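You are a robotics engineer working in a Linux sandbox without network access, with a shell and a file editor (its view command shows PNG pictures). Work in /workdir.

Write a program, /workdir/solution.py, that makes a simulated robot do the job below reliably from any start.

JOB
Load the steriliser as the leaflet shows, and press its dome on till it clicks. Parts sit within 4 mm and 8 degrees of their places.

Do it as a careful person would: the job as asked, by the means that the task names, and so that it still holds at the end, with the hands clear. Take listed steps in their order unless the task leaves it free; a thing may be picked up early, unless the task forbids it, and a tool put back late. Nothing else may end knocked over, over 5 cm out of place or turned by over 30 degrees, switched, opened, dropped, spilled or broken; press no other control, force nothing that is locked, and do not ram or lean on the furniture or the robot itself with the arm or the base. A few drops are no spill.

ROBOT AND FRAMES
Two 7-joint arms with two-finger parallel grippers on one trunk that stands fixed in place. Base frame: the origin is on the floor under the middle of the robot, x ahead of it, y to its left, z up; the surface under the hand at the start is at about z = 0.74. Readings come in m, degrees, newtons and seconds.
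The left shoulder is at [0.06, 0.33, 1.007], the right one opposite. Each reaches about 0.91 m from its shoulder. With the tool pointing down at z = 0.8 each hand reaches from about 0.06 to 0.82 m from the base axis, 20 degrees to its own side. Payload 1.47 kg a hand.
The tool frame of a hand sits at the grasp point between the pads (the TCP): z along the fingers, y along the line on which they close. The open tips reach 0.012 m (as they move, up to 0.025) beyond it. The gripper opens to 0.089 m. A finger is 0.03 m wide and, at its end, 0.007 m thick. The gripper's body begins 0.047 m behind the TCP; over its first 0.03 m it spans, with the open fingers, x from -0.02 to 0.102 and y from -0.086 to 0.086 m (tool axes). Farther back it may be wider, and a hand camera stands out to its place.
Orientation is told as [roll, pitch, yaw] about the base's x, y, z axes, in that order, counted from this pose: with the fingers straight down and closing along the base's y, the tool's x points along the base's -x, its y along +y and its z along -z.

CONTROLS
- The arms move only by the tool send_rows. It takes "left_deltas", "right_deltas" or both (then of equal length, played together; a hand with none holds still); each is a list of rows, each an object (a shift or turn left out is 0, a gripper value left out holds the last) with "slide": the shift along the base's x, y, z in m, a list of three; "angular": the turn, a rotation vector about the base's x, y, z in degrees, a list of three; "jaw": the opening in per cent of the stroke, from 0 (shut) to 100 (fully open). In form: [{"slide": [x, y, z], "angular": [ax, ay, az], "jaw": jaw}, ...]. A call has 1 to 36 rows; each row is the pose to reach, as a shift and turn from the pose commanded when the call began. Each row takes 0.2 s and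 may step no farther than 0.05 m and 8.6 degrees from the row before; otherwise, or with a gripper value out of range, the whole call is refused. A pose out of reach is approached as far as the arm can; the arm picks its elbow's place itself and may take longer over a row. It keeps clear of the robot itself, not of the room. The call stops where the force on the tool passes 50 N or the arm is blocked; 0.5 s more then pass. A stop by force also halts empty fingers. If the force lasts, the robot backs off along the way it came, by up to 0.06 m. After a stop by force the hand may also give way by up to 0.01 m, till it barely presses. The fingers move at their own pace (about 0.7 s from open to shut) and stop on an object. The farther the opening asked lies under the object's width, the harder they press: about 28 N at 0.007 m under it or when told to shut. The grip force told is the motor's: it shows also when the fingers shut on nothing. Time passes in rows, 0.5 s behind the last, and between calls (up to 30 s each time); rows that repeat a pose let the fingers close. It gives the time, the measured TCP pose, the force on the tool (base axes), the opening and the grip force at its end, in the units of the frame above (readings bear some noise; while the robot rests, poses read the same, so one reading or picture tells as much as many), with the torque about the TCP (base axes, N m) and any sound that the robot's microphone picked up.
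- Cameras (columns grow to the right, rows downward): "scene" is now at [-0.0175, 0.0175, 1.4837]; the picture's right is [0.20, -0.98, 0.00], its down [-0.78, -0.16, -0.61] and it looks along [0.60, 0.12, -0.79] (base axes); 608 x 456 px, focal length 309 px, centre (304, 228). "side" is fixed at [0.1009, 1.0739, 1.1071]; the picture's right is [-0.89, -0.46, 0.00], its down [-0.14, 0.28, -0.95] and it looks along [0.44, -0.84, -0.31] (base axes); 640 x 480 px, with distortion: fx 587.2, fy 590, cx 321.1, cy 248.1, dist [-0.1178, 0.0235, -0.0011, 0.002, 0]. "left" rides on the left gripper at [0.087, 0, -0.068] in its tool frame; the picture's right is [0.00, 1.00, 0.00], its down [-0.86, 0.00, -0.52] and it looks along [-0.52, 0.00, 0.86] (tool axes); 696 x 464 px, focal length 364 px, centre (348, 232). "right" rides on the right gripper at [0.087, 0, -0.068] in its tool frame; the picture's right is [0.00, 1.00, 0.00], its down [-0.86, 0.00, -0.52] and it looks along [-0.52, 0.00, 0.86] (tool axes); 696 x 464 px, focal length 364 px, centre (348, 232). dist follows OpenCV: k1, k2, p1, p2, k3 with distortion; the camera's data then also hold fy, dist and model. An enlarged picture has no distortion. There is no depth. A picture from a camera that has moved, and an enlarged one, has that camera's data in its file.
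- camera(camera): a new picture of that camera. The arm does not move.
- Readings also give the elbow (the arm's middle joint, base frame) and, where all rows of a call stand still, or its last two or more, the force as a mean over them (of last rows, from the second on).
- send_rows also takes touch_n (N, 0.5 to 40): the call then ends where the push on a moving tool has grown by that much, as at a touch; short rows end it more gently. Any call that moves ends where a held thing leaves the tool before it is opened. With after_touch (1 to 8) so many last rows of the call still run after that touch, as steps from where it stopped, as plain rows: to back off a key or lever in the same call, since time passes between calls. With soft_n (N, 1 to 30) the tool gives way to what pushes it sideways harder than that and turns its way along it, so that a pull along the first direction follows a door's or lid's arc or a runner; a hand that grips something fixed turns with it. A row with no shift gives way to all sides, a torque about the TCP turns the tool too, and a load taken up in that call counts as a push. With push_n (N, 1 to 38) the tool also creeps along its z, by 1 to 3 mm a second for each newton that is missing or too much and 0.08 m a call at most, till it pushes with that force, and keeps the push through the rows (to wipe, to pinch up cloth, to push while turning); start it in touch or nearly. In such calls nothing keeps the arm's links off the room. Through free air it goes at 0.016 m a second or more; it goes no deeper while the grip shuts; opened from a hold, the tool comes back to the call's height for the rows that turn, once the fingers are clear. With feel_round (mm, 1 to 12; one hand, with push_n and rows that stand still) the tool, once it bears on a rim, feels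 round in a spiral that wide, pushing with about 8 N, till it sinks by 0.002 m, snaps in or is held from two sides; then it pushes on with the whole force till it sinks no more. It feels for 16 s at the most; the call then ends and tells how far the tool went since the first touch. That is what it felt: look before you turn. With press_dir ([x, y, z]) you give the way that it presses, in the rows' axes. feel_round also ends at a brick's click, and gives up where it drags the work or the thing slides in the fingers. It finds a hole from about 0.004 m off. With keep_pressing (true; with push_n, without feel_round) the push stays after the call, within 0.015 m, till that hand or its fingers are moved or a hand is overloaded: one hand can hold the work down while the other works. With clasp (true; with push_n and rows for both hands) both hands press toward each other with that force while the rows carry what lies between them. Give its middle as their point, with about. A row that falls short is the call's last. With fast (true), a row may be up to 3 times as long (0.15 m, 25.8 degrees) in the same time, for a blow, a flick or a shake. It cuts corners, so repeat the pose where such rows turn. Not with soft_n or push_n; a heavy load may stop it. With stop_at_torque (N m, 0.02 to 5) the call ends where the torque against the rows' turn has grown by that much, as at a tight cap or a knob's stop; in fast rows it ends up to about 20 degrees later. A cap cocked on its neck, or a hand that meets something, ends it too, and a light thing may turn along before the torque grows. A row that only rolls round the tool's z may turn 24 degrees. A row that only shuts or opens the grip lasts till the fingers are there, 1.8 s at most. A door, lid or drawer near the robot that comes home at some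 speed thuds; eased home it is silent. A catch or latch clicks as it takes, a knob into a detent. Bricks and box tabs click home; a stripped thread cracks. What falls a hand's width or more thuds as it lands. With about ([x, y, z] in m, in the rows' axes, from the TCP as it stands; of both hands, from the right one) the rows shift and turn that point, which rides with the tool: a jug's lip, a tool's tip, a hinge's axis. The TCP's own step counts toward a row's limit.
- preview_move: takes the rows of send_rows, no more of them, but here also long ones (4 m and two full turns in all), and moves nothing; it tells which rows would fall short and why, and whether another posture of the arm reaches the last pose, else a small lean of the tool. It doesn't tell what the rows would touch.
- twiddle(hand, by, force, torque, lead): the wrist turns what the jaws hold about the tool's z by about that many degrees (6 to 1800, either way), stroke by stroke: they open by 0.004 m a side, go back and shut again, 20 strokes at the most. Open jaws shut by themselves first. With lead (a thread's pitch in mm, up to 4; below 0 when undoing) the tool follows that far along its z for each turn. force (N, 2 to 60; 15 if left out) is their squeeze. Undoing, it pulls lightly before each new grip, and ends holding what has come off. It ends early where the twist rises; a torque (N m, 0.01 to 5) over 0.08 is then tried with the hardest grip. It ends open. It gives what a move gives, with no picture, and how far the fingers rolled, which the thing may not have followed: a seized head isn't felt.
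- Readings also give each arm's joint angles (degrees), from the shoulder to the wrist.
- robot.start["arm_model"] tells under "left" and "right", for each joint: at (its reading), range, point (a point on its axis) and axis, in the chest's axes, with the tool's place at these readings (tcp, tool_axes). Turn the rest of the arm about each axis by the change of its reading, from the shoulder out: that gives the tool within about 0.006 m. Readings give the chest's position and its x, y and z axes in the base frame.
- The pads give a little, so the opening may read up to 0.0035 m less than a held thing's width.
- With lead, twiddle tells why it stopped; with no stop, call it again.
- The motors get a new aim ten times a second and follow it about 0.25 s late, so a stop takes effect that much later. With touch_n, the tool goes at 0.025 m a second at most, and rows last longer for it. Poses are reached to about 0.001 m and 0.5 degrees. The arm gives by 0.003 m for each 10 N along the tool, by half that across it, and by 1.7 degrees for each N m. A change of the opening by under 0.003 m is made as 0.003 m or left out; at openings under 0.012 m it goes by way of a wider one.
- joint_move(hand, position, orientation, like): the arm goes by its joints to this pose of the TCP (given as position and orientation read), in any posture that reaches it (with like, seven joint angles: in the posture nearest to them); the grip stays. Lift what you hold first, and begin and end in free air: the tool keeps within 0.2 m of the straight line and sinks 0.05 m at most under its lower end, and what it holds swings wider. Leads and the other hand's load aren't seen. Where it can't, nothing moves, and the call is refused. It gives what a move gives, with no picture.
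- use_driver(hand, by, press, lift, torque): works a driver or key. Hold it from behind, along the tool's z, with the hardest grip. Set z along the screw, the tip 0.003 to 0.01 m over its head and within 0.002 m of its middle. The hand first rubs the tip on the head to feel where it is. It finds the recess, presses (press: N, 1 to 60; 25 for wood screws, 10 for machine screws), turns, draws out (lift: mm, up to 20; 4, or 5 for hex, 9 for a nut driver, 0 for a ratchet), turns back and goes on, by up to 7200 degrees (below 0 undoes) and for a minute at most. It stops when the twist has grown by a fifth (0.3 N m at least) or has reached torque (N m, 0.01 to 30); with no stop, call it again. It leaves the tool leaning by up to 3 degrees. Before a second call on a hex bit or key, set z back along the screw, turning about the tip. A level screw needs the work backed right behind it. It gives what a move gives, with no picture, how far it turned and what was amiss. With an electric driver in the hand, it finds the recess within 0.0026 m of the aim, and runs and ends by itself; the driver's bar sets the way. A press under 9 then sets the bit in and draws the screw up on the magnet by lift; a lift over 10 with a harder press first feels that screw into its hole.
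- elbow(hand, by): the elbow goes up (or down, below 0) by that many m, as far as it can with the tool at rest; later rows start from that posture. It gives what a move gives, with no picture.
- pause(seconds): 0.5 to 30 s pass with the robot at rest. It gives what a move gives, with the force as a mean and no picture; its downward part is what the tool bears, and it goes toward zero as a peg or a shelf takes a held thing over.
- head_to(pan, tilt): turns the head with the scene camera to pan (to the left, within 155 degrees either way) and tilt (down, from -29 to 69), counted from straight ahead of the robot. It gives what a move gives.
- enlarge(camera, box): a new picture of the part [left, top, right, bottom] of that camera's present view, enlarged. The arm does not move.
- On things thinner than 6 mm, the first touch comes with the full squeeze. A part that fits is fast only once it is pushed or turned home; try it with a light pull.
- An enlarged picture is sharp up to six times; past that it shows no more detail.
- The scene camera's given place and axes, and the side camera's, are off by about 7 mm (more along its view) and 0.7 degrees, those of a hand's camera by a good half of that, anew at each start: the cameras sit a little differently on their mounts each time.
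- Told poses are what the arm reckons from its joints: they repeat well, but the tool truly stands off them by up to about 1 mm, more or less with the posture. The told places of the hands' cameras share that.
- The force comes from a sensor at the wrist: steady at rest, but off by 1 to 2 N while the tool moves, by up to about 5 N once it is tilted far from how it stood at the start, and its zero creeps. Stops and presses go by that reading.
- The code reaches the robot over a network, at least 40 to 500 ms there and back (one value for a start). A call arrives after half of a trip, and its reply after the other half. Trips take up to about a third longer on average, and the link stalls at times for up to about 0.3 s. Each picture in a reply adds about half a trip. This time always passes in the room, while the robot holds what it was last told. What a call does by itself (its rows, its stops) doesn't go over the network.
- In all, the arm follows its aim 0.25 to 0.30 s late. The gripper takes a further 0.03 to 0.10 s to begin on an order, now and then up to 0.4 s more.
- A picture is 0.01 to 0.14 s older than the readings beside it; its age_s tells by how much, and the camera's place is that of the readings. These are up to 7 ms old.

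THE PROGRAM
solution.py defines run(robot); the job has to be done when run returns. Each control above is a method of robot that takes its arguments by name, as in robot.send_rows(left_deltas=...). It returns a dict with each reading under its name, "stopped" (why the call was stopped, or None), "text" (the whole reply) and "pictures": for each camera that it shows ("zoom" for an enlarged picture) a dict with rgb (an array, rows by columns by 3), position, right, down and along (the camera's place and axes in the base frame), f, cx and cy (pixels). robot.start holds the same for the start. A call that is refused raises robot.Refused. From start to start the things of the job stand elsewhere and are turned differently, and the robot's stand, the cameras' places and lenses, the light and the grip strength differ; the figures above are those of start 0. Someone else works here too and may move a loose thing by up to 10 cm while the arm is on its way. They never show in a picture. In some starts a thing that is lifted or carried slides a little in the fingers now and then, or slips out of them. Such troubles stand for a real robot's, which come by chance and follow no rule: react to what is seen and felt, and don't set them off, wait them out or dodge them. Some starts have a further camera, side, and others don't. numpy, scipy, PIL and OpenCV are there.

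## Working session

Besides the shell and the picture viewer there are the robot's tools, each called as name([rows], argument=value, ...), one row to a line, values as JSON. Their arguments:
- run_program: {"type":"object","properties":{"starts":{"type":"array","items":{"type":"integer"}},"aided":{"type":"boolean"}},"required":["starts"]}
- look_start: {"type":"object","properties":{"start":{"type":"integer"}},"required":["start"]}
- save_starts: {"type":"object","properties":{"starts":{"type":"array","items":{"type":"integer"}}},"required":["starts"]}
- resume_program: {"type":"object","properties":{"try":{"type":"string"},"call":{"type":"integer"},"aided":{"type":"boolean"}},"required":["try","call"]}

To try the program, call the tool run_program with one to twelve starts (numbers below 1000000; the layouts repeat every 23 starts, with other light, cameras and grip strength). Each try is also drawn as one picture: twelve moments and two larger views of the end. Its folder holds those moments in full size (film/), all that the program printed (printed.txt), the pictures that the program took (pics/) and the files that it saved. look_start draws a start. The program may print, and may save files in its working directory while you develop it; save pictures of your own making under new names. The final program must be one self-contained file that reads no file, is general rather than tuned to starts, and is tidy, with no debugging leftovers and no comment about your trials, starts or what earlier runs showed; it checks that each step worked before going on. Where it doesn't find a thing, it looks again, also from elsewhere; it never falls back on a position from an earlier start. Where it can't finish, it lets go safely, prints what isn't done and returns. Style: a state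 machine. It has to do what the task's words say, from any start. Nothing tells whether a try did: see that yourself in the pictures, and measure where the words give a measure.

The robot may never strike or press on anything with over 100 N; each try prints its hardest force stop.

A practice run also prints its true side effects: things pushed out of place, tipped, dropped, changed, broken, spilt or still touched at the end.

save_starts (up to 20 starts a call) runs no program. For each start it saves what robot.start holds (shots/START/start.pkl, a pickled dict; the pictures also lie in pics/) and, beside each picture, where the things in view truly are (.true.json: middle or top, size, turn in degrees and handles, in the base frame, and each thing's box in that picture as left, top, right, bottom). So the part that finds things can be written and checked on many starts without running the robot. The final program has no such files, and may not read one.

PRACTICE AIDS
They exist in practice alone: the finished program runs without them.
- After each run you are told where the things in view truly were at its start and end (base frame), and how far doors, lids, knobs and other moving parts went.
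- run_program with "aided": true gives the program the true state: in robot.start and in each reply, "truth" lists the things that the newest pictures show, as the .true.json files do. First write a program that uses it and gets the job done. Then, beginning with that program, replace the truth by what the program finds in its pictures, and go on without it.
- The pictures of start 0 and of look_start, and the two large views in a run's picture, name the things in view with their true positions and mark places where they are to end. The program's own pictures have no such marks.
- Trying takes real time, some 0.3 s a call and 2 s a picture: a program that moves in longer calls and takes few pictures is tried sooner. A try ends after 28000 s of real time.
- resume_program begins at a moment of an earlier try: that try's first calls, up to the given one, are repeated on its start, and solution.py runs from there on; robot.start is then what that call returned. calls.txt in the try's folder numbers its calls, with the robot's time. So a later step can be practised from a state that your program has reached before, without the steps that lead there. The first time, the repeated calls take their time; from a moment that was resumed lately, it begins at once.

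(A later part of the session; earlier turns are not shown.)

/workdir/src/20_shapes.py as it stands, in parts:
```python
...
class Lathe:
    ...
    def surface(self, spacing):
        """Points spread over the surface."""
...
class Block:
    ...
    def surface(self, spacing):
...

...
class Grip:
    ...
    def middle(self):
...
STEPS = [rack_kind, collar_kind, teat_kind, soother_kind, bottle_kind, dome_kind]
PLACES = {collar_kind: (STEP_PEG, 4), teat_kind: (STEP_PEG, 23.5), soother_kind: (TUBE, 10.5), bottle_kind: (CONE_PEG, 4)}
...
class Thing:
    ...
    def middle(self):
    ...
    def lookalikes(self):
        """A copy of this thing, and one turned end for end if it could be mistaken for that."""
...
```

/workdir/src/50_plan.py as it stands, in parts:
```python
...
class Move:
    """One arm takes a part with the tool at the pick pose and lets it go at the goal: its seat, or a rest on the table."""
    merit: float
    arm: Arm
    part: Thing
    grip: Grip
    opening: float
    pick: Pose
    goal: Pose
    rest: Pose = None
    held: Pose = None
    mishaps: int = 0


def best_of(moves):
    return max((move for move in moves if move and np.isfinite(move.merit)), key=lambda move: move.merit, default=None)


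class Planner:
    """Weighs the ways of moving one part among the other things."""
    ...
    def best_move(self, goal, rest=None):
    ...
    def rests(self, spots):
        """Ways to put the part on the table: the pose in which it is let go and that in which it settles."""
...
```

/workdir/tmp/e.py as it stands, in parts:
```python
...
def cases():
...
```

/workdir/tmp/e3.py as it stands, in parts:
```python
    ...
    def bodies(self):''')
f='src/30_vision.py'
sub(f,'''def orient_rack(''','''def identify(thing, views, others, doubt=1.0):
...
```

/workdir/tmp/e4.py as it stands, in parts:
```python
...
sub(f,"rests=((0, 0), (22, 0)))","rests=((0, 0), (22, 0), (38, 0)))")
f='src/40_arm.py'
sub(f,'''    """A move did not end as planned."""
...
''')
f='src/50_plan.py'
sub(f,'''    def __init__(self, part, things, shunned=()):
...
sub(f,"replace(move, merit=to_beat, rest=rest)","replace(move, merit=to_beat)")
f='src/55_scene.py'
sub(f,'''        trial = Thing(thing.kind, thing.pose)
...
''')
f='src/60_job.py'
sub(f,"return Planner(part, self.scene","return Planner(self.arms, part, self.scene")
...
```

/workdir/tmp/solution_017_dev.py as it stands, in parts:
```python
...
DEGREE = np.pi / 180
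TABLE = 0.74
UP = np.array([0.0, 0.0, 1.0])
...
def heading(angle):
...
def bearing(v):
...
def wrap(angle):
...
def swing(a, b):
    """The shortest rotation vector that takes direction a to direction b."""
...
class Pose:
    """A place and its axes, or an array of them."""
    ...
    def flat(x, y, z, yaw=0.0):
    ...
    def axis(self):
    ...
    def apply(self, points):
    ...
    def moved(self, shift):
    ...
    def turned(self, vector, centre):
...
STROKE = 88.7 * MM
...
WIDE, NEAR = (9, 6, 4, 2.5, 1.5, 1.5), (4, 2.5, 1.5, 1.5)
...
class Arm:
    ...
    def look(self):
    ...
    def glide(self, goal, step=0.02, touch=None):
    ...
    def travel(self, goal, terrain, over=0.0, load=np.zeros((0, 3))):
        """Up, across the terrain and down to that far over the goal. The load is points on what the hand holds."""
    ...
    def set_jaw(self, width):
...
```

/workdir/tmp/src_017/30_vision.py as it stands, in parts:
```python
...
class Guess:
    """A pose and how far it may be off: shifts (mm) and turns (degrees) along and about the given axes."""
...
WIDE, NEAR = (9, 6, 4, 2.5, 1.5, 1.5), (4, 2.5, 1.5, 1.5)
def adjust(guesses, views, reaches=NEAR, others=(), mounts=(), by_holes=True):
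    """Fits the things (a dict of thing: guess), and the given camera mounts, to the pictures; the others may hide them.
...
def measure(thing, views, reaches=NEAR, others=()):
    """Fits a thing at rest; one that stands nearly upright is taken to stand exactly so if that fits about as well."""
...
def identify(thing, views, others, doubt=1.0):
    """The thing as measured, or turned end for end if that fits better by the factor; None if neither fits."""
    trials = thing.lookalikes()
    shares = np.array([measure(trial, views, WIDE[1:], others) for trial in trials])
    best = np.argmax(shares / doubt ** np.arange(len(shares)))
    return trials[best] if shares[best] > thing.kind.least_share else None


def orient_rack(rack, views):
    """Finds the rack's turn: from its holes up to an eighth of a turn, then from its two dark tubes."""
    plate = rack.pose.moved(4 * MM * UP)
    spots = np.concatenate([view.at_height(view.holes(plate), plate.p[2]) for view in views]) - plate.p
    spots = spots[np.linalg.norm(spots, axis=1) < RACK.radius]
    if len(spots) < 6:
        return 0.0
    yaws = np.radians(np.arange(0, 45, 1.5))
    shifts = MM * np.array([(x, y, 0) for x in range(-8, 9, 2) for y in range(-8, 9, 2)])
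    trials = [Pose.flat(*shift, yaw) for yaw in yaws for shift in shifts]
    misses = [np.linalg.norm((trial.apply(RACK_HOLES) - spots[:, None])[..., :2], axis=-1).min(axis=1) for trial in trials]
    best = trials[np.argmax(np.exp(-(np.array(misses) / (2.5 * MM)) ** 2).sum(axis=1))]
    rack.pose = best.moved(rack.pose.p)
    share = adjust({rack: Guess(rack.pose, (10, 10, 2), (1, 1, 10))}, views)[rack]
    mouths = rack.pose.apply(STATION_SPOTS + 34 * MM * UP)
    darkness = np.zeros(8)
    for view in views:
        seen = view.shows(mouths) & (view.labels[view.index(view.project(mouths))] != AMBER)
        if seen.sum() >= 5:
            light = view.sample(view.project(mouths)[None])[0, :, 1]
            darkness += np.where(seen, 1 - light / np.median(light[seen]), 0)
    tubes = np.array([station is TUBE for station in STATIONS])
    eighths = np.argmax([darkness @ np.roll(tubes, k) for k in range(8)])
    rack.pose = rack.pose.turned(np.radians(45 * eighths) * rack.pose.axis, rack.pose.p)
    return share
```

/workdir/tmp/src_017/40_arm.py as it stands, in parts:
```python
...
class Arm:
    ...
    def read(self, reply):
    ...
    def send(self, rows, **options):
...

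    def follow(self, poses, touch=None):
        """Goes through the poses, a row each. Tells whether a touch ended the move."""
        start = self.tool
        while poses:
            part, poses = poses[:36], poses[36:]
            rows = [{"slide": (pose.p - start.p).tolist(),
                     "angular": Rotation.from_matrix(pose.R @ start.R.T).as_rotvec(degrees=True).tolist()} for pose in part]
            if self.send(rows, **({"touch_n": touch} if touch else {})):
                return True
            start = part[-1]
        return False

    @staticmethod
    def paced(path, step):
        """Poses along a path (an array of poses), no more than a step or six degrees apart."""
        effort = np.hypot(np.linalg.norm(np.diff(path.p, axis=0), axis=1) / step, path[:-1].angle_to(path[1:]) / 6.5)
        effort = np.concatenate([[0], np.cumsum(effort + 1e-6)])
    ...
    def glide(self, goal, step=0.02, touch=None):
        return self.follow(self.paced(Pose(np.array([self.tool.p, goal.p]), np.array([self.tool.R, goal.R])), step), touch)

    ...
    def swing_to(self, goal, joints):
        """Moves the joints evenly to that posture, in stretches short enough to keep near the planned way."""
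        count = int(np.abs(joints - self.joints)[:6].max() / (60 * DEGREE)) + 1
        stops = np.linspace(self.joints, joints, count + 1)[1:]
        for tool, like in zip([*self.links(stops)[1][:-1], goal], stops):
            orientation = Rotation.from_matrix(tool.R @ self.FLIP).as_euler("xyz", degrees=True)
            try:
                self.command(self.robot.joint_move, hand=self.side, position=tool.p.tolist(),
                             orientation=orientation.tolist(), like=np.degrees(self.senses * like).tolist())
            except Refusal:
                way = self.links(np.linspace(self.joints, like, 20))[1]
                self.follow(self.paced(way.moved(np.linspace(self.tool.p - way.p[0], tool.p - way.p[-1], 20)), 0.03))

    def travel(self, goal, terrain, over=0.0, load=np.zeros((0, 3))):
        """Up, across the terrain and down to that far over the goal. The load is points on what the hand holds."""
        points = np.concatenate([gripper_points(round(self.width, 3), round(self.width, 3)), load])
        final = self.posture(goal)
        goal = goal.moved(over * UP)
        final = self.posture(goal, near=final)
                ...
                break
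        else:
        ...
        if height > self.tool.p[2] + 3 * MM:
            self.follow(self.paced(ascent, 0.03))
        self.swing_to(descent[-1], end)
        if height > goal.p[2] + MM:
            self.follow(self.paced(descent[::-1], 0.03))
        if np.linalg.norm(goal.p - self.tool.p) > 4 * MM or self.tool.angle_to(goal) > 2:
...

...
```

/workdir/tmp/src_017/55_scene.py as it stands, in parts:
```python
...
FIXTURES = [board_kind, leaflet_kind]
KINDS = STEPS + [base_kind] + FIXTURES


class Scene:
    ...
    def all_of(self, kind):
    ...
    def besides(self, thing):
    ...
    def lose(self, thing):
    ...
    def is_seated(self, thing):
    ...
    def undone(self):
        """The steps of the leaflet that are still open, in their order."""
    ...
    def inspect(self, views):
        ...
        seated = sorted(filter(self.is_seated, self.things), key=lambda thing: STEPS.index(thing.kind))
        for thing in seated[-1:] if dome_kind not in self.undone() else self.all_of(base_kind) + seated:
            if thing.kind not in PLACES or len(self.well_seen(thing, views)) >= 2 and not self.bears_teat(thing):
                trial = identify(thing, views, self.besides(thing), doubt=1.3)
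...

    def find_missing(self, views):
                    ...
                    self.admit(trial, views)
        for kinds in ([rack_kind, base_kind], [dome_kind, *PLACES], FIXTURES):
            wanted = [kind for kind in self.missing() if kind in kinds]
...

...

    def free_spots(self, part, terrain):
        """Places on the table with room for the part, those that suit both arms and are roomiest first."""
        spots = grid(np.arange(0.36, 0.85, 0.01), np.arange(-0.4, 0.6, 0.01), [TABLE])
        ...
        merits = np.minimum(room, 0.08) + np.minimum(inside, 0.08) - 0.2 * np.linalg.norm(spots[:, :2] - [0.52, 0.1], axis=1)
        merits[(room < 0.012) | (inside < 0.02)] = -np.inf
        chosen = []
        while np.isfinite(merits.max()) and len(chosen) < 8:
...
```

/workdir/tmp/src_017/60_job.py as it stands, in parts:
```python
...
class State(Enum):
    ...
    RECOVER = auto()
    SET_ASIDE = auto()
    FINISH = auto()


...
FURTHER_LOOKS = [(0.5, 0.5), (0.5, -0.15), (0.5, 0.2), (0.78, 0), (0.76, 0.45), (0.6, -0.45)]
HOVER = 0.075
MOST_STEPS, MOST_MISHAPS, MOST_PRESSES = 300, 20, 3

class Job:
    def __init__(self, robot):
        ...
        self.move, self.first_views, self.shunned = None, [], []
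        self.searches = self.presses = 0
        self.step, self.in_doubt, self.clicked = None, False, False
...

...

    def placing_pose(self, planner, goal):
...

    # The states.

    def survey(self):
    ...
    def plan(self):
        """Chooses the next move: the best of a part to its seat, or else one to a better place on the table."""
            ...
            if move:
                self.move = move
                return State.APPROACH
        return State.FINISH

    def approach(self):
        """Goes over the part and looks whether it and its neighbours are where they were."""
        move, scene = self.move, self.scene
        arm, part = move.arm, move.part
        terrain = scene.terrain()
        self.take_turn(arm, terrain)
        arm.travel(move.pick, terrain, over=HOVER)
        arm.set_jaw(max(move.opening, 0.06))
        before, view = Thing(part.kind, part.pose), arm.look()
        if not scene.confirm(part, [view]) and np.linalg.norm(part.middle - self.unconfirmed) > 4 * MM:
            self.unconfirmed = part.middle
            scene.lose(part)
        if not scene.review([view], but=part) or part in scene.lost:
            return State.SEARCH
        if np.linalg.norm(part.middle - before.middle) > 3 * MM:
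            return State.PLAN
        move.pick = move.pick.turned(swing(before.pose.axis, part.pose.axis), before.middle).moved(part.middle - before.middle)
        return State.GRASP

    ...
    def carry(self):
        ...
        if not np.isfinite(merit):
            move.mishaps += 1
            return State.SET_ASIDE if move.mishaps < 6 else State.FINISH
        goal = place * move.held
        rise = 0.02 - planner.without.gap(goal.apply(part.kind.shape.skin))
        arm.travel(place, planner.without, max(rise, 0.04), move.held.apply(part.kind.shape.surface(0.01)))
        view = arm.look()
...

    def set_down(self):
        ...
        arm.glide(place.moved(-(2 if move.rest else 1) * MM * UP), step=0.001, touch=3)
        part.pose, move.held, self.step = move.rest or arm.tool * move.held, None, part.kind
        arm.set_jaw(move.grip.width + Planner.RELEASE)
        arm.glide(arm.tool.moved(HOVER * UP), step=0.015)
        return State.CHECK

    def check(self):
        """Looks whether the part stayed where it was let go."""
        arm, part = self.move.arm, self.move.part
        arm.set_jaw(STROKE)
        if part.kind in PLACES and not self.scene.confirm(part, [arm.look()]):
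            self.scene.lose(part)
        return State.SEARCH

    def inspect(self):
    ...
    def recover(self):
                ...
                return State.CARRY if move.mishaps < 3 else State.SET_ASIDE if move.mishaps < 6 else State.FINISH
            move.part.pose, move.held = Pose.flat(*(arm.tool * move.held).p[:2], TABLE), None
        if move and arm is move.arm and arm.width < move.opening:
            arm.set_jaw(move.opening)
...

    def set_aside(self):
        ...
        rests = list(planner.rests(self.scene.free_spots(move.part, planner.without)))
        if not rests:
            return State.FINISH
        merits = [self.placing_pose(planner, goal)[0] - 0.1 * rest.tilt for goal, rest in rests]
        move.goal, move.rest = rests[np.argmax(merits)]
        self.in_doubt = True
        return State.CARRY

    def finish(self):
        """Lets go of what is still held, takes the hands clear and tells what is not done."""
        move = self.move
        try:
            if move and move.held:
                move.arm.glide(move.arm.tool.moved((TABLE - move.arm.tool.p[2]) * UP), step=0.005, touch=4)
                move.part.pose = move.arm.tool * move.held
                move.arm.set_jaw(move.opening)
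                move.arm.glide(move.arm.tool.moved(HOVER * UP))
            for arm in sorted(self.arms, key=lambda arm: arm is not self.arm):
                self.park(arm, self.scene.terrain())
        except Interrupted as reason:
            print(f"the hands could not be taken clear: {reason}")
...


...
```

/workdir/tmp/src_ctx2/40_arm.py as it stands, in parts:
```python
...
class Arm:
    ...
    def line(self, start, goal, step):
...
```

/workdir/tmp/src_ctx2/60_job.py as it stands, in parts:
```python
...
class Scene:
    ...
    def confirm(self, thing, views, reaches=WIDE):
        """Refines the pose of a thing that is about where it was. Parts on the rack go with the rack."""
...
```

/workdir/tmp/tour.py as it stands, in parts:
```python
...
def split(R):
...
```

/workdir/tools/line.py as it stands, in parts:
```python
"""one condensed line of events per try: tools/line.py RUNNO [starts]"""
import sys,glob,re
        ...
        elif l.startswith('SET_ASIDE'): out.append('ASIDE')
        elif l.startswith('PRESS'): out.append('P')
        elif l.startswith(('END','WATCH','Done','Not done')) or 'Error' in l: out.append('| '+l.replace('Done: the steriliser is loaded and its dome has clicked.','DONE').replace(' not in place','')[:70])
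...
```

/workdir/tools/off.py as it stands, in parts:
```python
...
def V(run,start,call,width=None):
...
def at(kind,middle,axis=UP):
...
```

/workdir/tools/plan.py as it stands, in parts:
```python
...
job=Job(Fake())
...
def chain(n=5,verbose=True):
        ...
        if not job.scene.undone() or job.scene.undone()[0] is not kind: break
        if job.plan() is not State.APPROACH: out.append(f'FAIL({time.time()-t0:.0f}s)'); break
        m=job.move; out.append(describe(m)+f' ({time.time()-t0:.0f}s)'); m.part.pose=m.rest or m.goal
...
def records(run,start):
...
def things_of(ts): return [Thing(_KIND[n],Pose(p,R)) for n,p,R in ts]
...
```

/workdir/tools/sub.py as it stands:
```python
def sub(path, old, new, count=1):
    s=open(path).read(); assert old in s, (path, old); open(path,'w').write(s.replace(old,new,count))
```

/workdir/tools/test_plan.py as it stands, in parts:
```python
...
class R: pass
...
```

View /workdir/tmp/m.png

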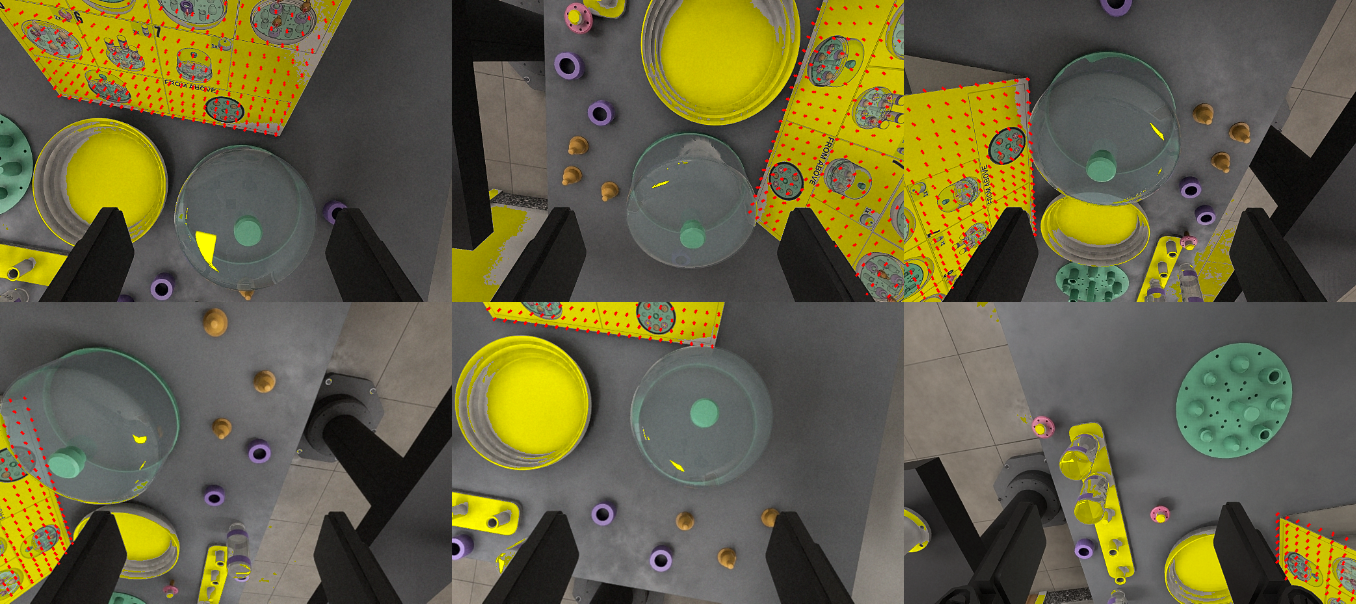

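```bash
cd /workdir && cat > tmp/p.py <<'E'
import sys; sys.path.insert(0,'tools')
from sub import sub
sub('src/55_scene.py','[dome_kind, *PLACES], FIXTURES):','[dome_kind, *PLACES], [board_kind], [leaflet_kind]):')
sub('src/55_scene.py','''        for thing in seated[-1:] if dome_kind not in self.undone() else self.all_of(base_kind) + seated:
''','''        if [thing.kind for thing in seated] == [rack_kind]:
            orient_rack(seated[0], views)
        for thing in seated[-1:] if dome_kind not in self.undone() else self.all_of(base_kind) + seated:
''')
sub('src/30_vision.py','''    """The thing as measured, or turned end for end if that fits better by the factor; None if neither fits."""
    trials = thing.lookalikes()
    shares = np.array([measure(trial, views, WIDE[1:], others) for trial in trials])
    best = np.argmax(shares / doubt ** np.arange(len(shares)))
''','''    """The thing as measured; or turned end for end, or standing, if that fits better by the factor. None if nothing fits."""
    trials = thing.lookalikes()
    if thing.kind.shape.size < 0.04 and abs(thing.pose.axis[2]) < 0.99:
        trials += Thing(thing.kind, thing.pose.turned(swing(thing.pose.axis, UP), thing.middle)).lookalikes()
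    shares = np.array([measure(trial, views, WIDE[1:], others) for trial in trials])
    best = np.argmax(shares / np.where(np.arange(len(shares)), doubt, 1))
''')
sub('src/30_vision.py','''    if len(spots) < 6:
        return 0.0
''','''    if len(spots) < 6:
        return
''')
sub('src/30_vision.py','''    share = adjust({rack: Guess(rack.pose, (10, 10, 2), (1, 1, 10))}, views)[rack]''','''    adjust({rack: Guess(rack.pose, (10, 10, 2), (1, 1, 10))}, views)''')
sub('src/30_vision.py','''rack.pose.axis, rack.pose.p)
    return share
''','''rack.pose.axis, rack.pose.p)
''')
sub('src/60_job.py','''            move.part.pose, move.held = Pose.flat(*(arm.tool * move.held).p[:2], TABLE), None
''','''            last = arm.tool * move.held
            move.part.pose, move.held = Pose.flat(*last.p[:2], TABLE, bearing(last.R[:, 0])), None
''')
# paths always begin where the tool is
sub('src/40_arm.py','''    def follow(self, poses, touch=None):
        """Goes through the poses, a row each. Tells whether a touch ended the move."""
        start = self.tool
        while poses:
            part, poses = poses[:36], poses[36:]
            rows = [{"slide": (pose.p - start.p).tolist(),
                     "angular": Rotation.from_matrix(pose.R @ start.R.T).as_rotvec(degrees=True).tolist()} for pose in part]
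            if self.send(rows, **({"touch_n": touch} if touch else {})):
                return True
            start = part[-1]
        return False

    @staticmethod
    def paced(path, step):
        """Poses along a path (an array of poses), no more than a step or six degrees apart."""
''','''    def follow(self, path, step=0.03, touch=None):
        """Goes from where the tool is along a path (an array of poses). Tells whether a touch ended the move."""
        start = self.tool
        poses = self.paced(Pose(np.concatenate([[start.p], path.p]), np.concatenate([[start.R], path.R])), step)
        while poses:
            part, poses = poses[:36], poses[36:]
            rows = [{"slide": (pose.p - start.p).tolist(),
                     "angular": Rotation.from_matrix(pose.R @ start.R.T).as_rotvec(degrees=True).tolist()} for pose in part]
            if self.send(rows, **({"touch_n": touch} if touch else {})):
                return True
            start = part[-1]
        return False

    @staticmethod
    def paced(path, step):
        """Poses along a path, no more than a step or six degrees apart."""
''')
sub('src/40_arm.py','''        return self.follow(self.paced(Pose(np.array([self.tool.p, goal.p]), np.array([self.tool.R, goal.R])), step), touch)''','''        return self.follow(goal[None], step, touch)''')
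sub('src/40_arm.py','''self.follow(self.paced(way.moved(np.linspace(self.tool.p - way.p[0], tool.p - way.p[-1], 20)), 0.03))''','''self.follow(way.moved(np.linspace(self.tool.p - way.p[0], tool.p - way.p[-1], 20)))''')
sub('src/40_arm.py','self.follow(self.paced(ascent, 0.03))','self.follow(ascent)')
sub('src/40_arm.py','self.follow(self.paced(descent[::-1], 0.03))','self.follow(descent[::-1])')
E
python3 tmp/p.py && cat > tmp/a.py <<'E'
exec(open('tools/plan.py').read())
for run in (17,18):
  for d in sorted(glob.glob(f'runs/{run:03d}_start*')):
    s=int(d.split('start')[1]); rs=[r for r in records(run,s) if r['state']=='inspect'][:3]
    if not rs: continue
    vs=[V(run,s,r['n']) for r in rs]; t=[t for t in things_of(rs[0]['things']) if t.kind is rack_kind][0]
    tr=[x for r in rs for x in r['truth'] if x['name']=='peg rack'][0]; o=[]
    for extra in (0,1.):
        u=Thing(rack_kind,t.pose.turned(extra*UP,t.pose.p)); orient_rack(u,vs); o.append(round(float(np.degrees(wrap(bearing(u.pose.R[:,0])-np.radians(tr['yaw'])))),1))
    print(run,s,o,(1000*(u.middle-tr['centre'])).round(1),end=' | ',flush=True)
print()
vs=[V(18,18,k) for k in (112,114,116)]
for T in (110,134,50):
  for az in (0,2,4):
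    t=identify(at(collar_kind,[.571,-.464,.748],np.sin(T*DEGREE)*heading(az)+np.cos(T*DEGREE)*UP),vs,[]); print(T,t and (t.middle.round(4),round(float(t.pose.tilt))),end='; ')
vs=[V(18,18,k) for k in (2,8)]
t=identify(at(collar_kind,[.572,-.464,.748],np.sin(110*DEGREE)*heading(0.)+np.cos(110*DEGREE)*UP),vs,[]); print(t.middle,t.pose.tilt)
E
python3 tmp/a.py; python3 tmp/e.py x
```

```text
17 0 [-0.4, -0.4] [-0.1  0.4  0.5] | 17 11 [-0.4, -0.4] [-0.3  0.8  0.1] | 17 12 [0.1, 0.1] [ 0.1  0.5 -0.8] | 17 13 [-0.0, -0.0] [ 0.3 -0.7  0.5] | 17 14 [-0.4, -0.4] [-0.7 -0.  -0.8] | 17 3 [0.0, 0.0] [ 0.3 -0.6  0.4] | 17 5 [0.3, 0.3] [0.4 0.5 0.2] | 17 7 [0.5, 0.5] [0.2 0.4 0.3] | 17 8 [-0.1, -0.1] [-0.1 -2.4 -1.6] | 17 9 [-0.2, -0.2] [ 0.7 -0.1 -0.2] | 18 1 [-0.4, -0.4] [-1.2  0.8 -0.7] | 18 10 [-0.5, -0.5] [-0.2 -0.2  0.8] | 18 15 [-0.0, -0.0] [-1.5 -0.1 -1.1] | 18 16 [-0.1, -0.1] [-0.6 -1.  -0.7] | 18 17 [-0.5, -0.5] [-1.2  0.5  0.3] | 18 18 [-0.2, -0.2] [1.1 0.2 0.3] | 18 19 [-0.4, -0.4] [-0.2 -0.1  0.2] | 18 4 [0.6, 0.6] [-0.3  1.1 -0.7] | 18 6 [-0.3, -0.3] [1.2 0.8 0.2] | 
110 (array([ 0.5708, -0.4635,  0.7498]), 0); 110 (array([ 0.5708, -0.4635,  0.7498]), 0); 110 (array([ 0.5708, -0.4635,  0.7498]), 0); 134 (array([ 0.5708, -0.4635,  0.7498]), 0); 134 (array([ 0.5708, -0.4635,  0.7498]), 0); 134 (array([ 0.5708, -0.4635,  0.7498]), 0); 50 (array([ 0.5708, -0.4635,  0.7498]), 0); 50 (array([ 0.5708, -0.4635,  0.7498]), 0); 50 (array([ 0.5708, -0.4635,  0.7498]), 0); [ 0.57131909 -0.46359476  0.75022314] 0.0008961728119009647
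3 teat picks 0 ['dome 21*', 'collar 50', 'collar 50']
8 teat picks 0 ['base 35', 'dome 42', 'rack 47']
9 teat picks 0 ['dome 7*', 'collar 50', 'collar 50']
10 teat picks 1 ['collar 50*', 'collar 50*', 'collar 50*']
14 teat picks 0 ['dome 20*', 'collar 50', 'collar 50']
3 soother picks 2 ['bottle 20*', 'board 21*', 'collar 50*']
11 soother picks 2 ['bottle 10*', 'board 18*', 'collar 50*']
0 teat picks 2 ['collar 50*', 'collar 50*', 'collar 50*']
1 teat picks 0 ['base 24', 'dome 30*', 'rack 34']
2 teat picks 0 ['dome 22*', 'collar 50', 'collar 50']
7 teat picks 0 ['collar 50', 'collar 50', 'collar 50']
13 teat picks 2 ['collar 50*', 'collar 50*', 'collar 50*']
16 teat picks 0 ['dome 9*', 'collar 50', 'collar 50']
13 collar picks 0 ['base 4*', 'dome 6*', 'rack 18']
```

```bash
cd /workdir && cat > tmp/p.py <<'E'
import sys; sys.path.insert(0,'tools')
from sub import sub
sub('src/60_job.py','''    SET_ASIDE = auto()
''','''    UNBLOCK = auto()
    SET_ASIDE = auto()
    PUT_BACK = auto()
''')
sub('src/60_job.py','''                self.move = move
                return State.APPROACH
        return State.FINISH
''','''                self.move = move
                return State.APPROACH
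        return State.UNBLOCK

    def unblock(self):
        """No part of this step can be moved: looks at them again, and then shifts a loose thing that is near one."""
        scene = self.scene
        parts = [part for part in scene.all_of(scene.undone()[0]) if not scene.is_seated(part)]
        self.blockages += 1
        if self.blockages > MOST_BLOCKAGES or not parts:
            return State.FINISH
        if self.blockages % 2 == 0:
            for part, neighbour in scene.loose_neighbours(parts):
                planner = self.planner(neighbour)
                spots = scene.free_spots(neighbour, planner.without, away_from=part)
                if move := best_of(planner.best_move(goal, rest) for goal, rest in planner.rests(spots[:3])):
                    self.move = move
                    return State.APPROACH
        for part in parts:
            scene.lose(part)
        return State.SEARCH
''')
sub('src/60_job.py','MOST_STEPS, MOST_MISHAPS, MOST_PRESSES = 300, 20, 3','MOST_STEPS, MOST_MISHAPS, MOST_BLOCKAGES, MOST_PRESSES = 300, 20, 8, 3')
sub('src/60_job.py','self.searches = self.presses = 0','self.searches = self.blockages = self.presses = 0')
sub('src/60_job.py','''            move.mishaps += 1
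            return State.SET_ASIDE if move.mishaps < 6 else State.FINISH
''','''            return self.next_resort(at_least=3)
''')
sub('src/60_job.py','''                move.mishaps += 1
                arm.glide(arm.tool.moved(0.04 * UP))
                return State.CARRY if move.mishaps < 3 else State.SET_ASIDE if move.mishaps < 6 else State.FINISH
''','''                state = self.next_resort()
                arm.glide(arm.tool.moved(0.04 * UP))
                return state
''')
sub('src/60_job.py','''    # The states.
''','''    def next_resort(self, at_least=0):
        """Counts a mishap with the part in hand, and tells what to try next."""
        self.move.mishaps = max(self.move.mishaps + 1, at_least)
        return RESORTS[min(self.move.mishaps, len(RESORTS)) - 1]

    def let_go(self, opening):
        move = self.move
        move.part.pose, move.held = move.arm.tool * move.held, None
        move.arm.set_jaw(opening)
        move.arm.glide(move.arm.tool.moved(HOVER * UP), step=0.015)

    # The states.
''')
sub('src/60_job.py','''HOVER = 0.075
''','''# What to do after the first, second, ... mishap with a part that is still in hand.
RESORTS = [State.CARRY] * 2 + [State.SET_ASIDE] * 2 + [State.PUT_BACK] * 2 + [State.FINISH]
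HOVER = 0.075
''')
sub('src/60_job.py','''        part.pose, move.held, self.step = move.rest or arm.tool * move.held, None, part.kind
        arm.set_jaw(move.grip.width + Planner.RELEASE)
        arm.glide(arm.tool.moved(HOVER * UP), step=0.015)
        return State.CHECK
''','''        self.step = part.kind
        self.let_go(move.grip.width + Planner.RELEASE)
        part.pose = move.rest or part.pose
        return State.CHECK
''')
sub('src/60_job.py','''        if not rests:
            return State.FINISH
        merits = [self.placing_pose(planner, goal)[0] - 0.1 * rest.tilt for goal, rest in rests]
        move.goal, move.rest = rests[np.argmax(merits)]
        self.in_doubt = True
        return State.CARRY
''','''        merits = [self.placing_pose(planner, goal)[0] - 0.1 * rest.tilt for goal, rest in rests]
        self.in_doubt = True
        if not np.isfinite(merits).any():
            return State.PUT_BACK
        move.goal, move.rest = rests[np.argmax(merits)]
        return State.CARRY

    def put_back(self):
        """Lets the part go where it was taken, to be looked at anew."""
        move = self.move
        move.arm.travel(move.pick, self.planner(move.part).without, HOVER, move.load)
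        move.arm.glide(move.pick, step=0.004, touch=3)
        self.let_go(move.opening)
        self.shunned.append(move.pick)
        self.scene.lose(move.part)
        return State.SEARCH
''')
sub('src/60_job.py','''                move.part.pose = move.arm.tool * move.held
                move.arm.set_jaw(move.opening)
                move.arm.glide(move.arm.tool.moved(HOVER * UP))
''','''                self.let_go(move.opening)
''')
sub('src/60_job.py','max(rise, 0.04), move.held.apply(part.kind.shape.surface(0.01)))','max(rise, 0.04), move.load)')
sub('src/50_plan.py','''    mishaps: int = 0

''','''    mishaps: int = 0

    @property
    def load(self):
        """Points on the held part, in tool axes."""
        return self.held.apply(self.part.kind.shape.surface(0.01))

''')
sub('src/55_scene.py','''    def free_spots(self, part, terrain):
''','''    def loose_neighbours(self, parts):
        """Pairs of a part and a thing beside it that could be shifted, the closest first."""
        pairs = [(part, thing) for part in parts for thing in self.besides(part) if thing.kind.grips and not self.is_seated(thing)]
        gaps = [np.linalg.norm((thing.middle - part.middle)[:2]) - thing.kind.shape.radius for part, thing in pairs]
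        return [pairs[k] for k in np.argsort(gaps) if gaps[k] < ELBOW_ROOM]

    def free_spots(self, part, terrain, away_from=None):
''')
sub('src/55_scene.py','''        merits[(room < 0.012) | (inside < 0.02)] = -np.inf
''','''        merits[(room < 0.012) | (inside < min(0.02 + part.kind.shape.radius / 2, 0.06))] = -np.inf
        if away_from:
            merits[np.linalg.norm(spots - away_from.middle, axis=1) < part.kind.shape.radius + ELBOW_ROOM + 0.02] = -np.inf
''')
sub('src/55_scene.py','''KINDS = STEPS + [base_kind] + FIXTURES
''','''KINDS = STEPS + [base_kind] + FIXTURES
ELBOW_ROOM = 0.09
''')
sub('tools/plan.py','''        if job.plan() is not State.APPROACH: out''','''        st=job.plan()
        if st is State.UNBLOCK:
            job.blockages=1; st=job.unblock(); out.append('U'); job.scene.things+=job.scene.lost; job.scene.lost=[]
        if st is not State.APPROACH: out''')
E
python3 tmp/p.py && cat > tmp/a.py <<'E'
exec(open('tmp/e.py').read().split("if __name__")[0])
for s,sc,t in cases():
    print(s,t.kind.name,t.middle.round(2),round(float(t.pose.tilt)),np.degrees(bearing(t.pose.axis)).round(),chain(5),flush=True)
E
python3 tmp/a.py
```

```text
3 teat [ 0.61 -0.13  0.75] 108 -67.0 ['U', 'l dome T0->T0 R[0.69 0.39] m-13 r18/143 (3s)', 'r teat T108->T38 R[ 0.54 -0.05] m-14 r12.7/2.5 (0s)', 'l teat T0->T0 m-8 r12.7/2.5 (1s)']
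8 teat [0.72 0.05 0.75] 108 -10.0 ['U', 'l dome T0->T0 R[0.74 0.51] m-13 r18/143 (2s)', 'U', 'FAIL(0s)']
9 teat [ 0.52 -0.14  0.75] 108 -108.0 ['U', 'FAIL(0s)']
10 teat [ 0.45 -0.3   0.75] 108 27.0 ['r teat T108->T108 R[0.49 0.01] m-219 r12.7/2.5 (0s)', 'l teat T108->T38 R[ 0.47 -0.07] m-14 r12.7/2.5 (1s)', 'l teat T0->T0 m-8 r12.7/2.5 (1s)']
14 teat [ 0.49 -0.23  0.75] 108 31.0 ['U', 'l dome T0->T0 R[0.66 0.38] m-8 r18/143 (4s)', 'r teat T108->T38 R[ 0.46 -0.02] m-14 r12.7/2.5 (1s)', 'l teat T0->T0 m-8 r12.7/2.5 (1s)']
3 soother [0.46 0.09 0.76] 129 156.0 ['l soother T129->T129 R[0.64 0.23] m-243 r20/26 (3s)', 'l soother T129->T59 R[ 0.53 -0.05] m-15 r20/26 (1s)', 'r soother T59->T0 m-12 r9.3/31 (1s)']
11 soother [0.46 0.28 0.76] 129 105.0 ['l soother T129->T129 R[0.57 0.05] m-242 r20/26 (4s)', 'r soother T129->T59 R[0.53 0.05] m-15 r20/26 (1s)', 'l soother T59->T0 m-13 r9.3/31 (1s)']
0 teat [ 0.45 -0.1   0.75] 108 -4.0 ['l teat T108->T108 R[ 0.51 -0.06] m-218 r12.7/2.5 (1s)', 'r teat T108->T38 R[ 0.49 -0.05] m-14 r12.7/2.5 (1s)', 'l teat T0->T0 m-8 r12.7/2.5 (1s)']
1 teat [ 0.62 -0.11  0.75] 108 -113.0 ['U', 'r dome T0->T0 R[ 0.6  -0.34] m-7 r18/143 (4s)', 'r teat T108->T38 R[ 0.46 -0.09] m-15 r12.7/2.5 (1s)', 'l teat T0->T0 m-8 r12.7/2.5 (1s)']
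2 teat [ 0.68 -0.11  0.75] 108 -78.0 ['U', 'r dome T0->T0 R[ 0.56 -0.31] m-7 r18/143 (3s)', 'r teat T108->T38 R[ 0.58 -0.08] m-15 r12.7/2.5 (0s)', 'l teat T0->T0 m-10 r12.7/2.5 (1s)']
7 teat [ 0.59 -0.28  0.75] 108 1.0 ['U', 'l dome T0->T0 R[0.79 0.44] m-13 r18/143 (3s)', 'r teat T108->T38 R[ 0.58 -0.05] m-15 r12.7/2.5 (1s)', 'l teat T0->T0 m-8 r12.7/2.5 (1s)']
13 teat [ 0.48 -0.14  0.75] 108 -9.0 ['r teat T108->T108 R[0.55 0.09] m-218 r12.7/2.5 (1s)', 'l teat T108->T38 R[ 0.48 -0.04] m-14 r12.7/2.5 (1s)', 'l teat T0->T0 m-8 r12.7/2.5 (1s)']
16 teat [ 0.62 -0.21  0.75] 108 116.0 ['U', 'FAIL(0s)']
13 collar [ 0.68 -0.02  0.76] 90 -106.0 ['U', 'l dome T0->T0 R[0.72 0.5 ] m-9 r18/143 (5s)', 'r collar T90->T0 m-14 r21/0 (0s)']
```

```bash
cd /workdir && sed -i 's/planner.rests(spots\[:3\])/planner.rests(spots)/' src/60_job.py && cat > tmp/a.py <<'E'
exec(open('tmp/e.py').read().split("if __name__")[0])
for s,sc,t in cases():
    if s in (8,9,16):
        d=sc.all_of(dome_kind)[0]; P=job.planner(d); print(d.middle.round(2),[x.round(2)[:2] for x in sc.free_spots(d,P.without,t)],[(a.side) for a,g in P.holds])
        print(s,t.kind.name,t.middle.round(2),round(float(t.pose.tilt)),np.degrees(bearing(t.pose.axis)).round(),chain(5),flush=True)
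E
python3 tmp/a.py
```

```text
[ 0.84 -0.08  0.82] [array([0.74, 0.51])] ['left', 'right']
8 teat [0.72 0.05 0.75] 108 -10.0 ['U', 'l dome T0->T0 R[0.74 0.51] m-13 r18/143 (2s)', 'U', 'FAIL(0s)']
[ 0.64 -0.2   0.82] [] ['left', 'right']
9 teat [ 0.52 -0.14  0.75] 108 -108.0 ['U', 'FAIL(0s)']
[ 0.76 -0.18  0.82] [] ['left', 'right']
16 teat [ 0.62 -0.21  0.75] 108 116.0 ['U', 'FAIL(0s)']
```

```bash
cd /workdir && sed -i 's/(inside < min(0.02 + part.kind.shape.radius \/ 2, 0.06))/(inside < 0.025)/' src/55_scene.py && python3 tmp/a.py; grep -v '^$' runs/018_start6/printed.txt | cut -c1-220 | grep -n -A14 'MOVE.*bottle' | sed -n 1,40p
```

```text
[ 0.84 -0.08  0.82] [array([ 0.61, -0.15]), array([0.74, 0.51]), array([0.8 , 0.47])] ['left', 'right']
8 teat [0.72 0.05 0.75] 108 -10.0 ['U', 'r dome T0->T0 R[ 0.61 -0.15] m-10 r18/143 (2s)', 'U', 'FAIL(0s)']
[ 0.64 -0.2   0.82] [array([ 0.44, -0.36]), array([0.68, 0.39]), array([0.66, 0.46])] ['left', 'right']
9 teat [ 0.52 -0.14  0.75] 108 -108.0 ['U', 'r dome T0->T0 R[ 0.44 -0.36] m-7 r18/143 (4s)', 'r teat T108->T38 R[ 0.46 -0.1 ] m-18 r12.7/2.5 (2s)', 'l teat T0->T0 m-8 r12.7/2.5 (1s)']
[ 0.76 -0.18  0.82] [array([ 0.5 , -0.02]), array([0.78, 0.44]), array([0.69, 0.47])] ['left', 'right']
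16 teat [ 0.62 -0.21  0.75] 108 116.0 ['U', 'r dome T0->T0 R[ 0.5  -0.02] m-8 r18/143 (3s)', 'r teat T108->T108 R[ 0.73 -0.19] m-217 r12.7/2.5 (0s)', 'r teat T108->T38 R[ 0.68 -0.13] m-15 r12.7/2.5 (0s)', 'l teat T0->T0 m-11 r12.7/2.5 (0s)']
94:MOVE #271 t438 left bottle at [0.607 0.54  0.796] T0 -> [0.718 0.134 0.762] T0 merit -6.2 r24.5 open 62 att [23.  0. 10.] cpu9.6
95-APPROACH #271 t438
96-    fit#274 bottle e[2.3 -7.7 0.4] T0/0 moved[0.9 2.2 -0.1] 0.0deg s0.26/0.25
97-    LOST bottle e[1.4 -9.9 0.4] T0/0 [0.607 0.54  0.796]
98-    fit#274 bottle e[3.0 -14.6 1.5] T91/90 moved[-2.1 -3.7 0.0] 8.2deg s0.36/0.25
99-    LOST bottle e[5.1 -10.9 1.5] T89/90 [0.605 0.49  0.765]
100-SEARCH #274 t453
101-    fit#282 bottle e[0.2 -5.3 0.2] T6/0 moved[-1.1 4.6 -0.3] 6.4deg s0.34
102-    fit#282 bottle e[1.7 -10.1 0.0] T0/0 moved[0.4 -0.2 -0.4] 0.0deg s0.14
103-    fit#282 bottle e[0.0 -8.3 21.2] T177/0 moved[-1.4 1.6 -1.2] 3.4deg s0.17
104-    fit#282 bottle e[0.0 -7.5 18.9] T180/0 moved[0.0 0.8 -2.3] 0.0deg s0.18
105-    fit#282 bottle e[2.9 -11.8 2.1] T91/90 moved[-2.2 -0.9 0.6] 1.8deg s0.23
106-    fit#282 bottle e[26.6 -8.4 4.6] T94/90 moved[-0.3 -0.4 2.9] 3.1deg s0.18
107-    FOUND ['bottle e[1.0 0.1 0.6] T90/90[0.601 0.501 0.765]', 'bottle e[0.9 0.7 0.2] T0/0[0.607 0.551 0.796]'] MISSING []
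108:MOVE #282 t465 left bottle at [0.607 0.551 0.796] T0 -> [0.718 0.134 0.762] T0 merit -6.2 r24.5 open 62 att [27. -0. 10.] cpu10.3
109-APPROACH #282 t465
110-    fit#285 bottle e[0.8 0.4 0.2] T0/0 moved[-0.0 -0.2 -0.0] 0.1deg s0.75/0.69
111-      #287 send_ l n1 p[0.6034, 0.5493, 0.8319] w0.0467 g13.9 F[0.2, 1.3, 0.4] 
112-    held#289 bottle e[-0.4 -0.1 0.0] T1/0 moved[-0.8 -0.7 0.1] 1.1deg s0.71 n1
113-    held#293 bottle e[-1.4 -0.3 -2.8] T1/1 moved[-0.3 0.5 -3.0] 1.3deg s0.60 n1
114-    fit#293 rack e[1.2 -0.1 0.9] T0/0 y-0.3 moved[-0.2 -0.2 0.7] 0.0deg s0.67
115-    fit#301 bottle e[0.9 0.6 0.4] T0/0 moved[1.8 -0.1 -0.1] 0.0deg s0.60/0.57
116:MOVE #301 t504 left bottle at [0.41  0.291 0.796] T0 -> [0.633 0.083 0.763] T0 merit -5.9 r24.5 open 62 att [-2. -0. -0.] cpu6.6
117-APPROACH #301 t504
118-    fit#305 bottle e[0.9 0.1 0.4] T0/0 moved[0.3 -0.4 0.1] 0.1deg s0.62/0.47
119-      #308 send_ l n1 p[0.4098, 0.2908, 0.8334] w0.0467 g13.8 F[-0.1, 0.5, 1.6] 
120-    held#310 bottle e[-0.5 -0.2 1.3] T2/0 moved[-1.2 -0.0 0.9] 1.8deg s0.59 n1
121-    held#315 bottle e[-1.3 1.1 1.0] T1/2 moved[-1.1 0.8 -1.5] 0.6deg s0.58 n1
122-    fit#315 rack e[0.5 -0.2 1.0] T0/0 y-0.3 moved[0.3 -0.1 0.1] 0.1deg s0.91
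123-    fit#324 bottle e[1.0 0.5 0.4] T0/0 moved[3.4 -1.2 0.0] 0.0deg s0.61/0.62
124:MOVE #324 t541 left bottle at [0.637 0.081 0.818] T0 -> [0.633 0.083 0.763] T0 merit -6.0 r24.5 open 62 att [-23.   0.  10.] cpu5.7
125-APPROACH #324 t541
126-    fit#327 bottle e[1.1 0.6 0.5] T0/0 moved[0.1 0.1 0.1] 0.0deg s0.61/0.59
127-      #332 send_ l n1 p[0.6364, 0.0813, 0.8559] w0.0464 g13.1 F[-1.1, 0.7, 2.0] 
128-    held#334 bottle e[0.6 0.1 0.3] T1/0 moved[-0.6 0.0 -0.5] 0.4deg s0.56 n1
129-    held#338 bottle e[-1.3 0.4 -3.9] T1/1 moved[-1.3 0.6 -3.5] 0.7deg s0.66 n1
130-    fit#338 rack e[1.3 0.3 1.1] T0/0 y-0.3 moved[1.8 -0.5 0.1] 0.1deg s0.89
131-    fit#347 bottle e[1.0 0.2 -0.4] T0/0 moved[1.1 0.3 0.0] 0.0deg s0.60/0.59
132:MOVE #347 t574 left bottle at [0.601 0.501 0.765] T90 -> [ 0.444 -0.02   0.764] T90 RELAY merit -10.6 r24.5 open 62 att [10. -0. -0.] cpu2.7
133-APPROACH #347 t574
```

```bash
cd /workdir && cat > tmp/p.py <<'E'
import sys; sys.path.insert(0,'tools')
from sub import sub
sub('src/60_job.py','''        arm, part = self.move.arm, self.move.part
        arm.set_jaw(STROKE)
        if part.kind in PLACES and not self.scene.confirm(part, [arm.look()]):
            self.scene.lose(part)
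        return State.SEARCH
''','''        arm, part, scene = self.move.arm, self.move.part, self.scene
        arm.set_jaw(STROKE)
        if part.kind in PLACES:
            view = arm.look()
            if not self.move.rest:
                scene.confirm(scene.all_of(rack_kind)[0], [view], NEAR)
            if not scene.confirm(part, [view]):
                scene.lose(part)
        return State.SEARCH
''')
sub('tools/line.py',"        elif l.startswith('PRESS')","        elif l.startswith(('PUT_BACK','UNBLOCK')): out.append(l.split()[0])\n        elif l.startswith('PRESS')")
E
python3 tmp/p.py && ./build.sh tmp/dev.py; grep -v '^$' runs/018_start1/printed.txt | cut -c1-200 | grep -A12 'MOVE.*collar.*T180' | head -50
```

```text
MOVE #145 t307 left collar at [ 0.588 -0.104  0.75 ] T180 -> [0.573 0.253 0.761] T90 RELAY merit -14.5 r21 open 55 att [ 8.  0. 60.] cpu2.0
APPROACH #145 t307
    fit#151 collar e[150.7 -28.6 1.0] T179/0 moved[-0.4 -0.4 0.7] 0.5deg s1.00/0.76
      #157 send_ l n1 p[0.5738, -0.1068, 0.7702] w0.0416 g28.1 F[-0.5, -0.9, 0.2] 
    held#159 collar e[-1.3 -0.5 1.2] T180/180 moved[-0.1 -0.1 -0.1] 0.4deg s0.99 n1
      #161 send_ l n28 p[0.5662, 0.2458, 0.905] w0.034 g0.3 F[-0.5, -0.2, 0.5] stopped in row 28 (left hand): the held thing left the tool; the commanded pose is now the measured one heard: thud
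carry interrupted: stopped in row 28 (left hand): the held thing left the tool; the commanded pose is now the measured one
RECOVER #161 t338
    LOST collar e[-53.4 138.1 -22.2] T0/0 [0.573 0.253 0.75 ]
SEARCH #164 t343
    TRUTH#167 collar is at [0.523, 0.151, 0.75] T180
    fit#171 collar e[49.6 102.1 -0.2] T0/180 moved[0.0 0.0 0.0] 0.0deg s0.00
    fit#171 collar e[49.6 102.1 -0.2] T0/180 moved[0.0 0.0 0.0] 0.0deg s0.00
--
MOVE #171 t353 left collar at [0.522 0.151 0.75 ] T180 -> [0.573 0.253 0.761] T90 RELAY merit -14.5 r21 open 55 att [-82.  -0.  60.] cpu1.9
APPROACH #171 t353
    fit#175 collar e[-1.9 0.5 0.9] T180/180 moved[-0.9 0.4 0.8] 0.5deg s1.00/0.78
      #179 send_ l n1 p[0.5194, 0.1645, 0.7692] w0.042 g27.4 F[0.3, 0.5, -0.2] 
    held#181 collar e[-2.1 0.2 1.0] T180/180 moved[-0.9 -0.2 0.4] 0.4deg s0.96 n1
    held#186 collar e[-1.2 0.4 -1.1] T94/90 moved[0.7 1.4 -1.2] 3.6deg s0.88 n1
      #190 send_ l n22 p[0.5658, 0.2449, 0.7739] w0.042 g27.6 F[-0.3, -0.3, 0.8] TOUCH M[-0.01, -0.06, 0.0]
    fit#194 collar e[-2.2 -0.4 1.1] T92/90 moved[2.8 -3.4 0.1] 2.0deg s0.98/0.68
MOVE #194 t398 left collar at [0.583 0.257 0.761] T92 -> [ 0.598 -0.01   0.762] T0 merit -15.9 r21 open 55 att [ 45.  -0. -32.] cpu0.9
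APPROACH #194 t398
    fit#198 collar e[-0.4 0.9 1.2] T91/90 moved[1.8 1.2 0.1] 1.4deg s0.82/0.68
      #204 send_ l n1 p[0.5969, 0.2704, 0.7746] w0.0407 g22.4 F[0.4, 0.8, -0.1] 
    held#206 collar e[-0.8 -0.1 -0.4] T90/90 moved[-0.4 -0.3 -0.4] 0.3deg s0.98 n1
```

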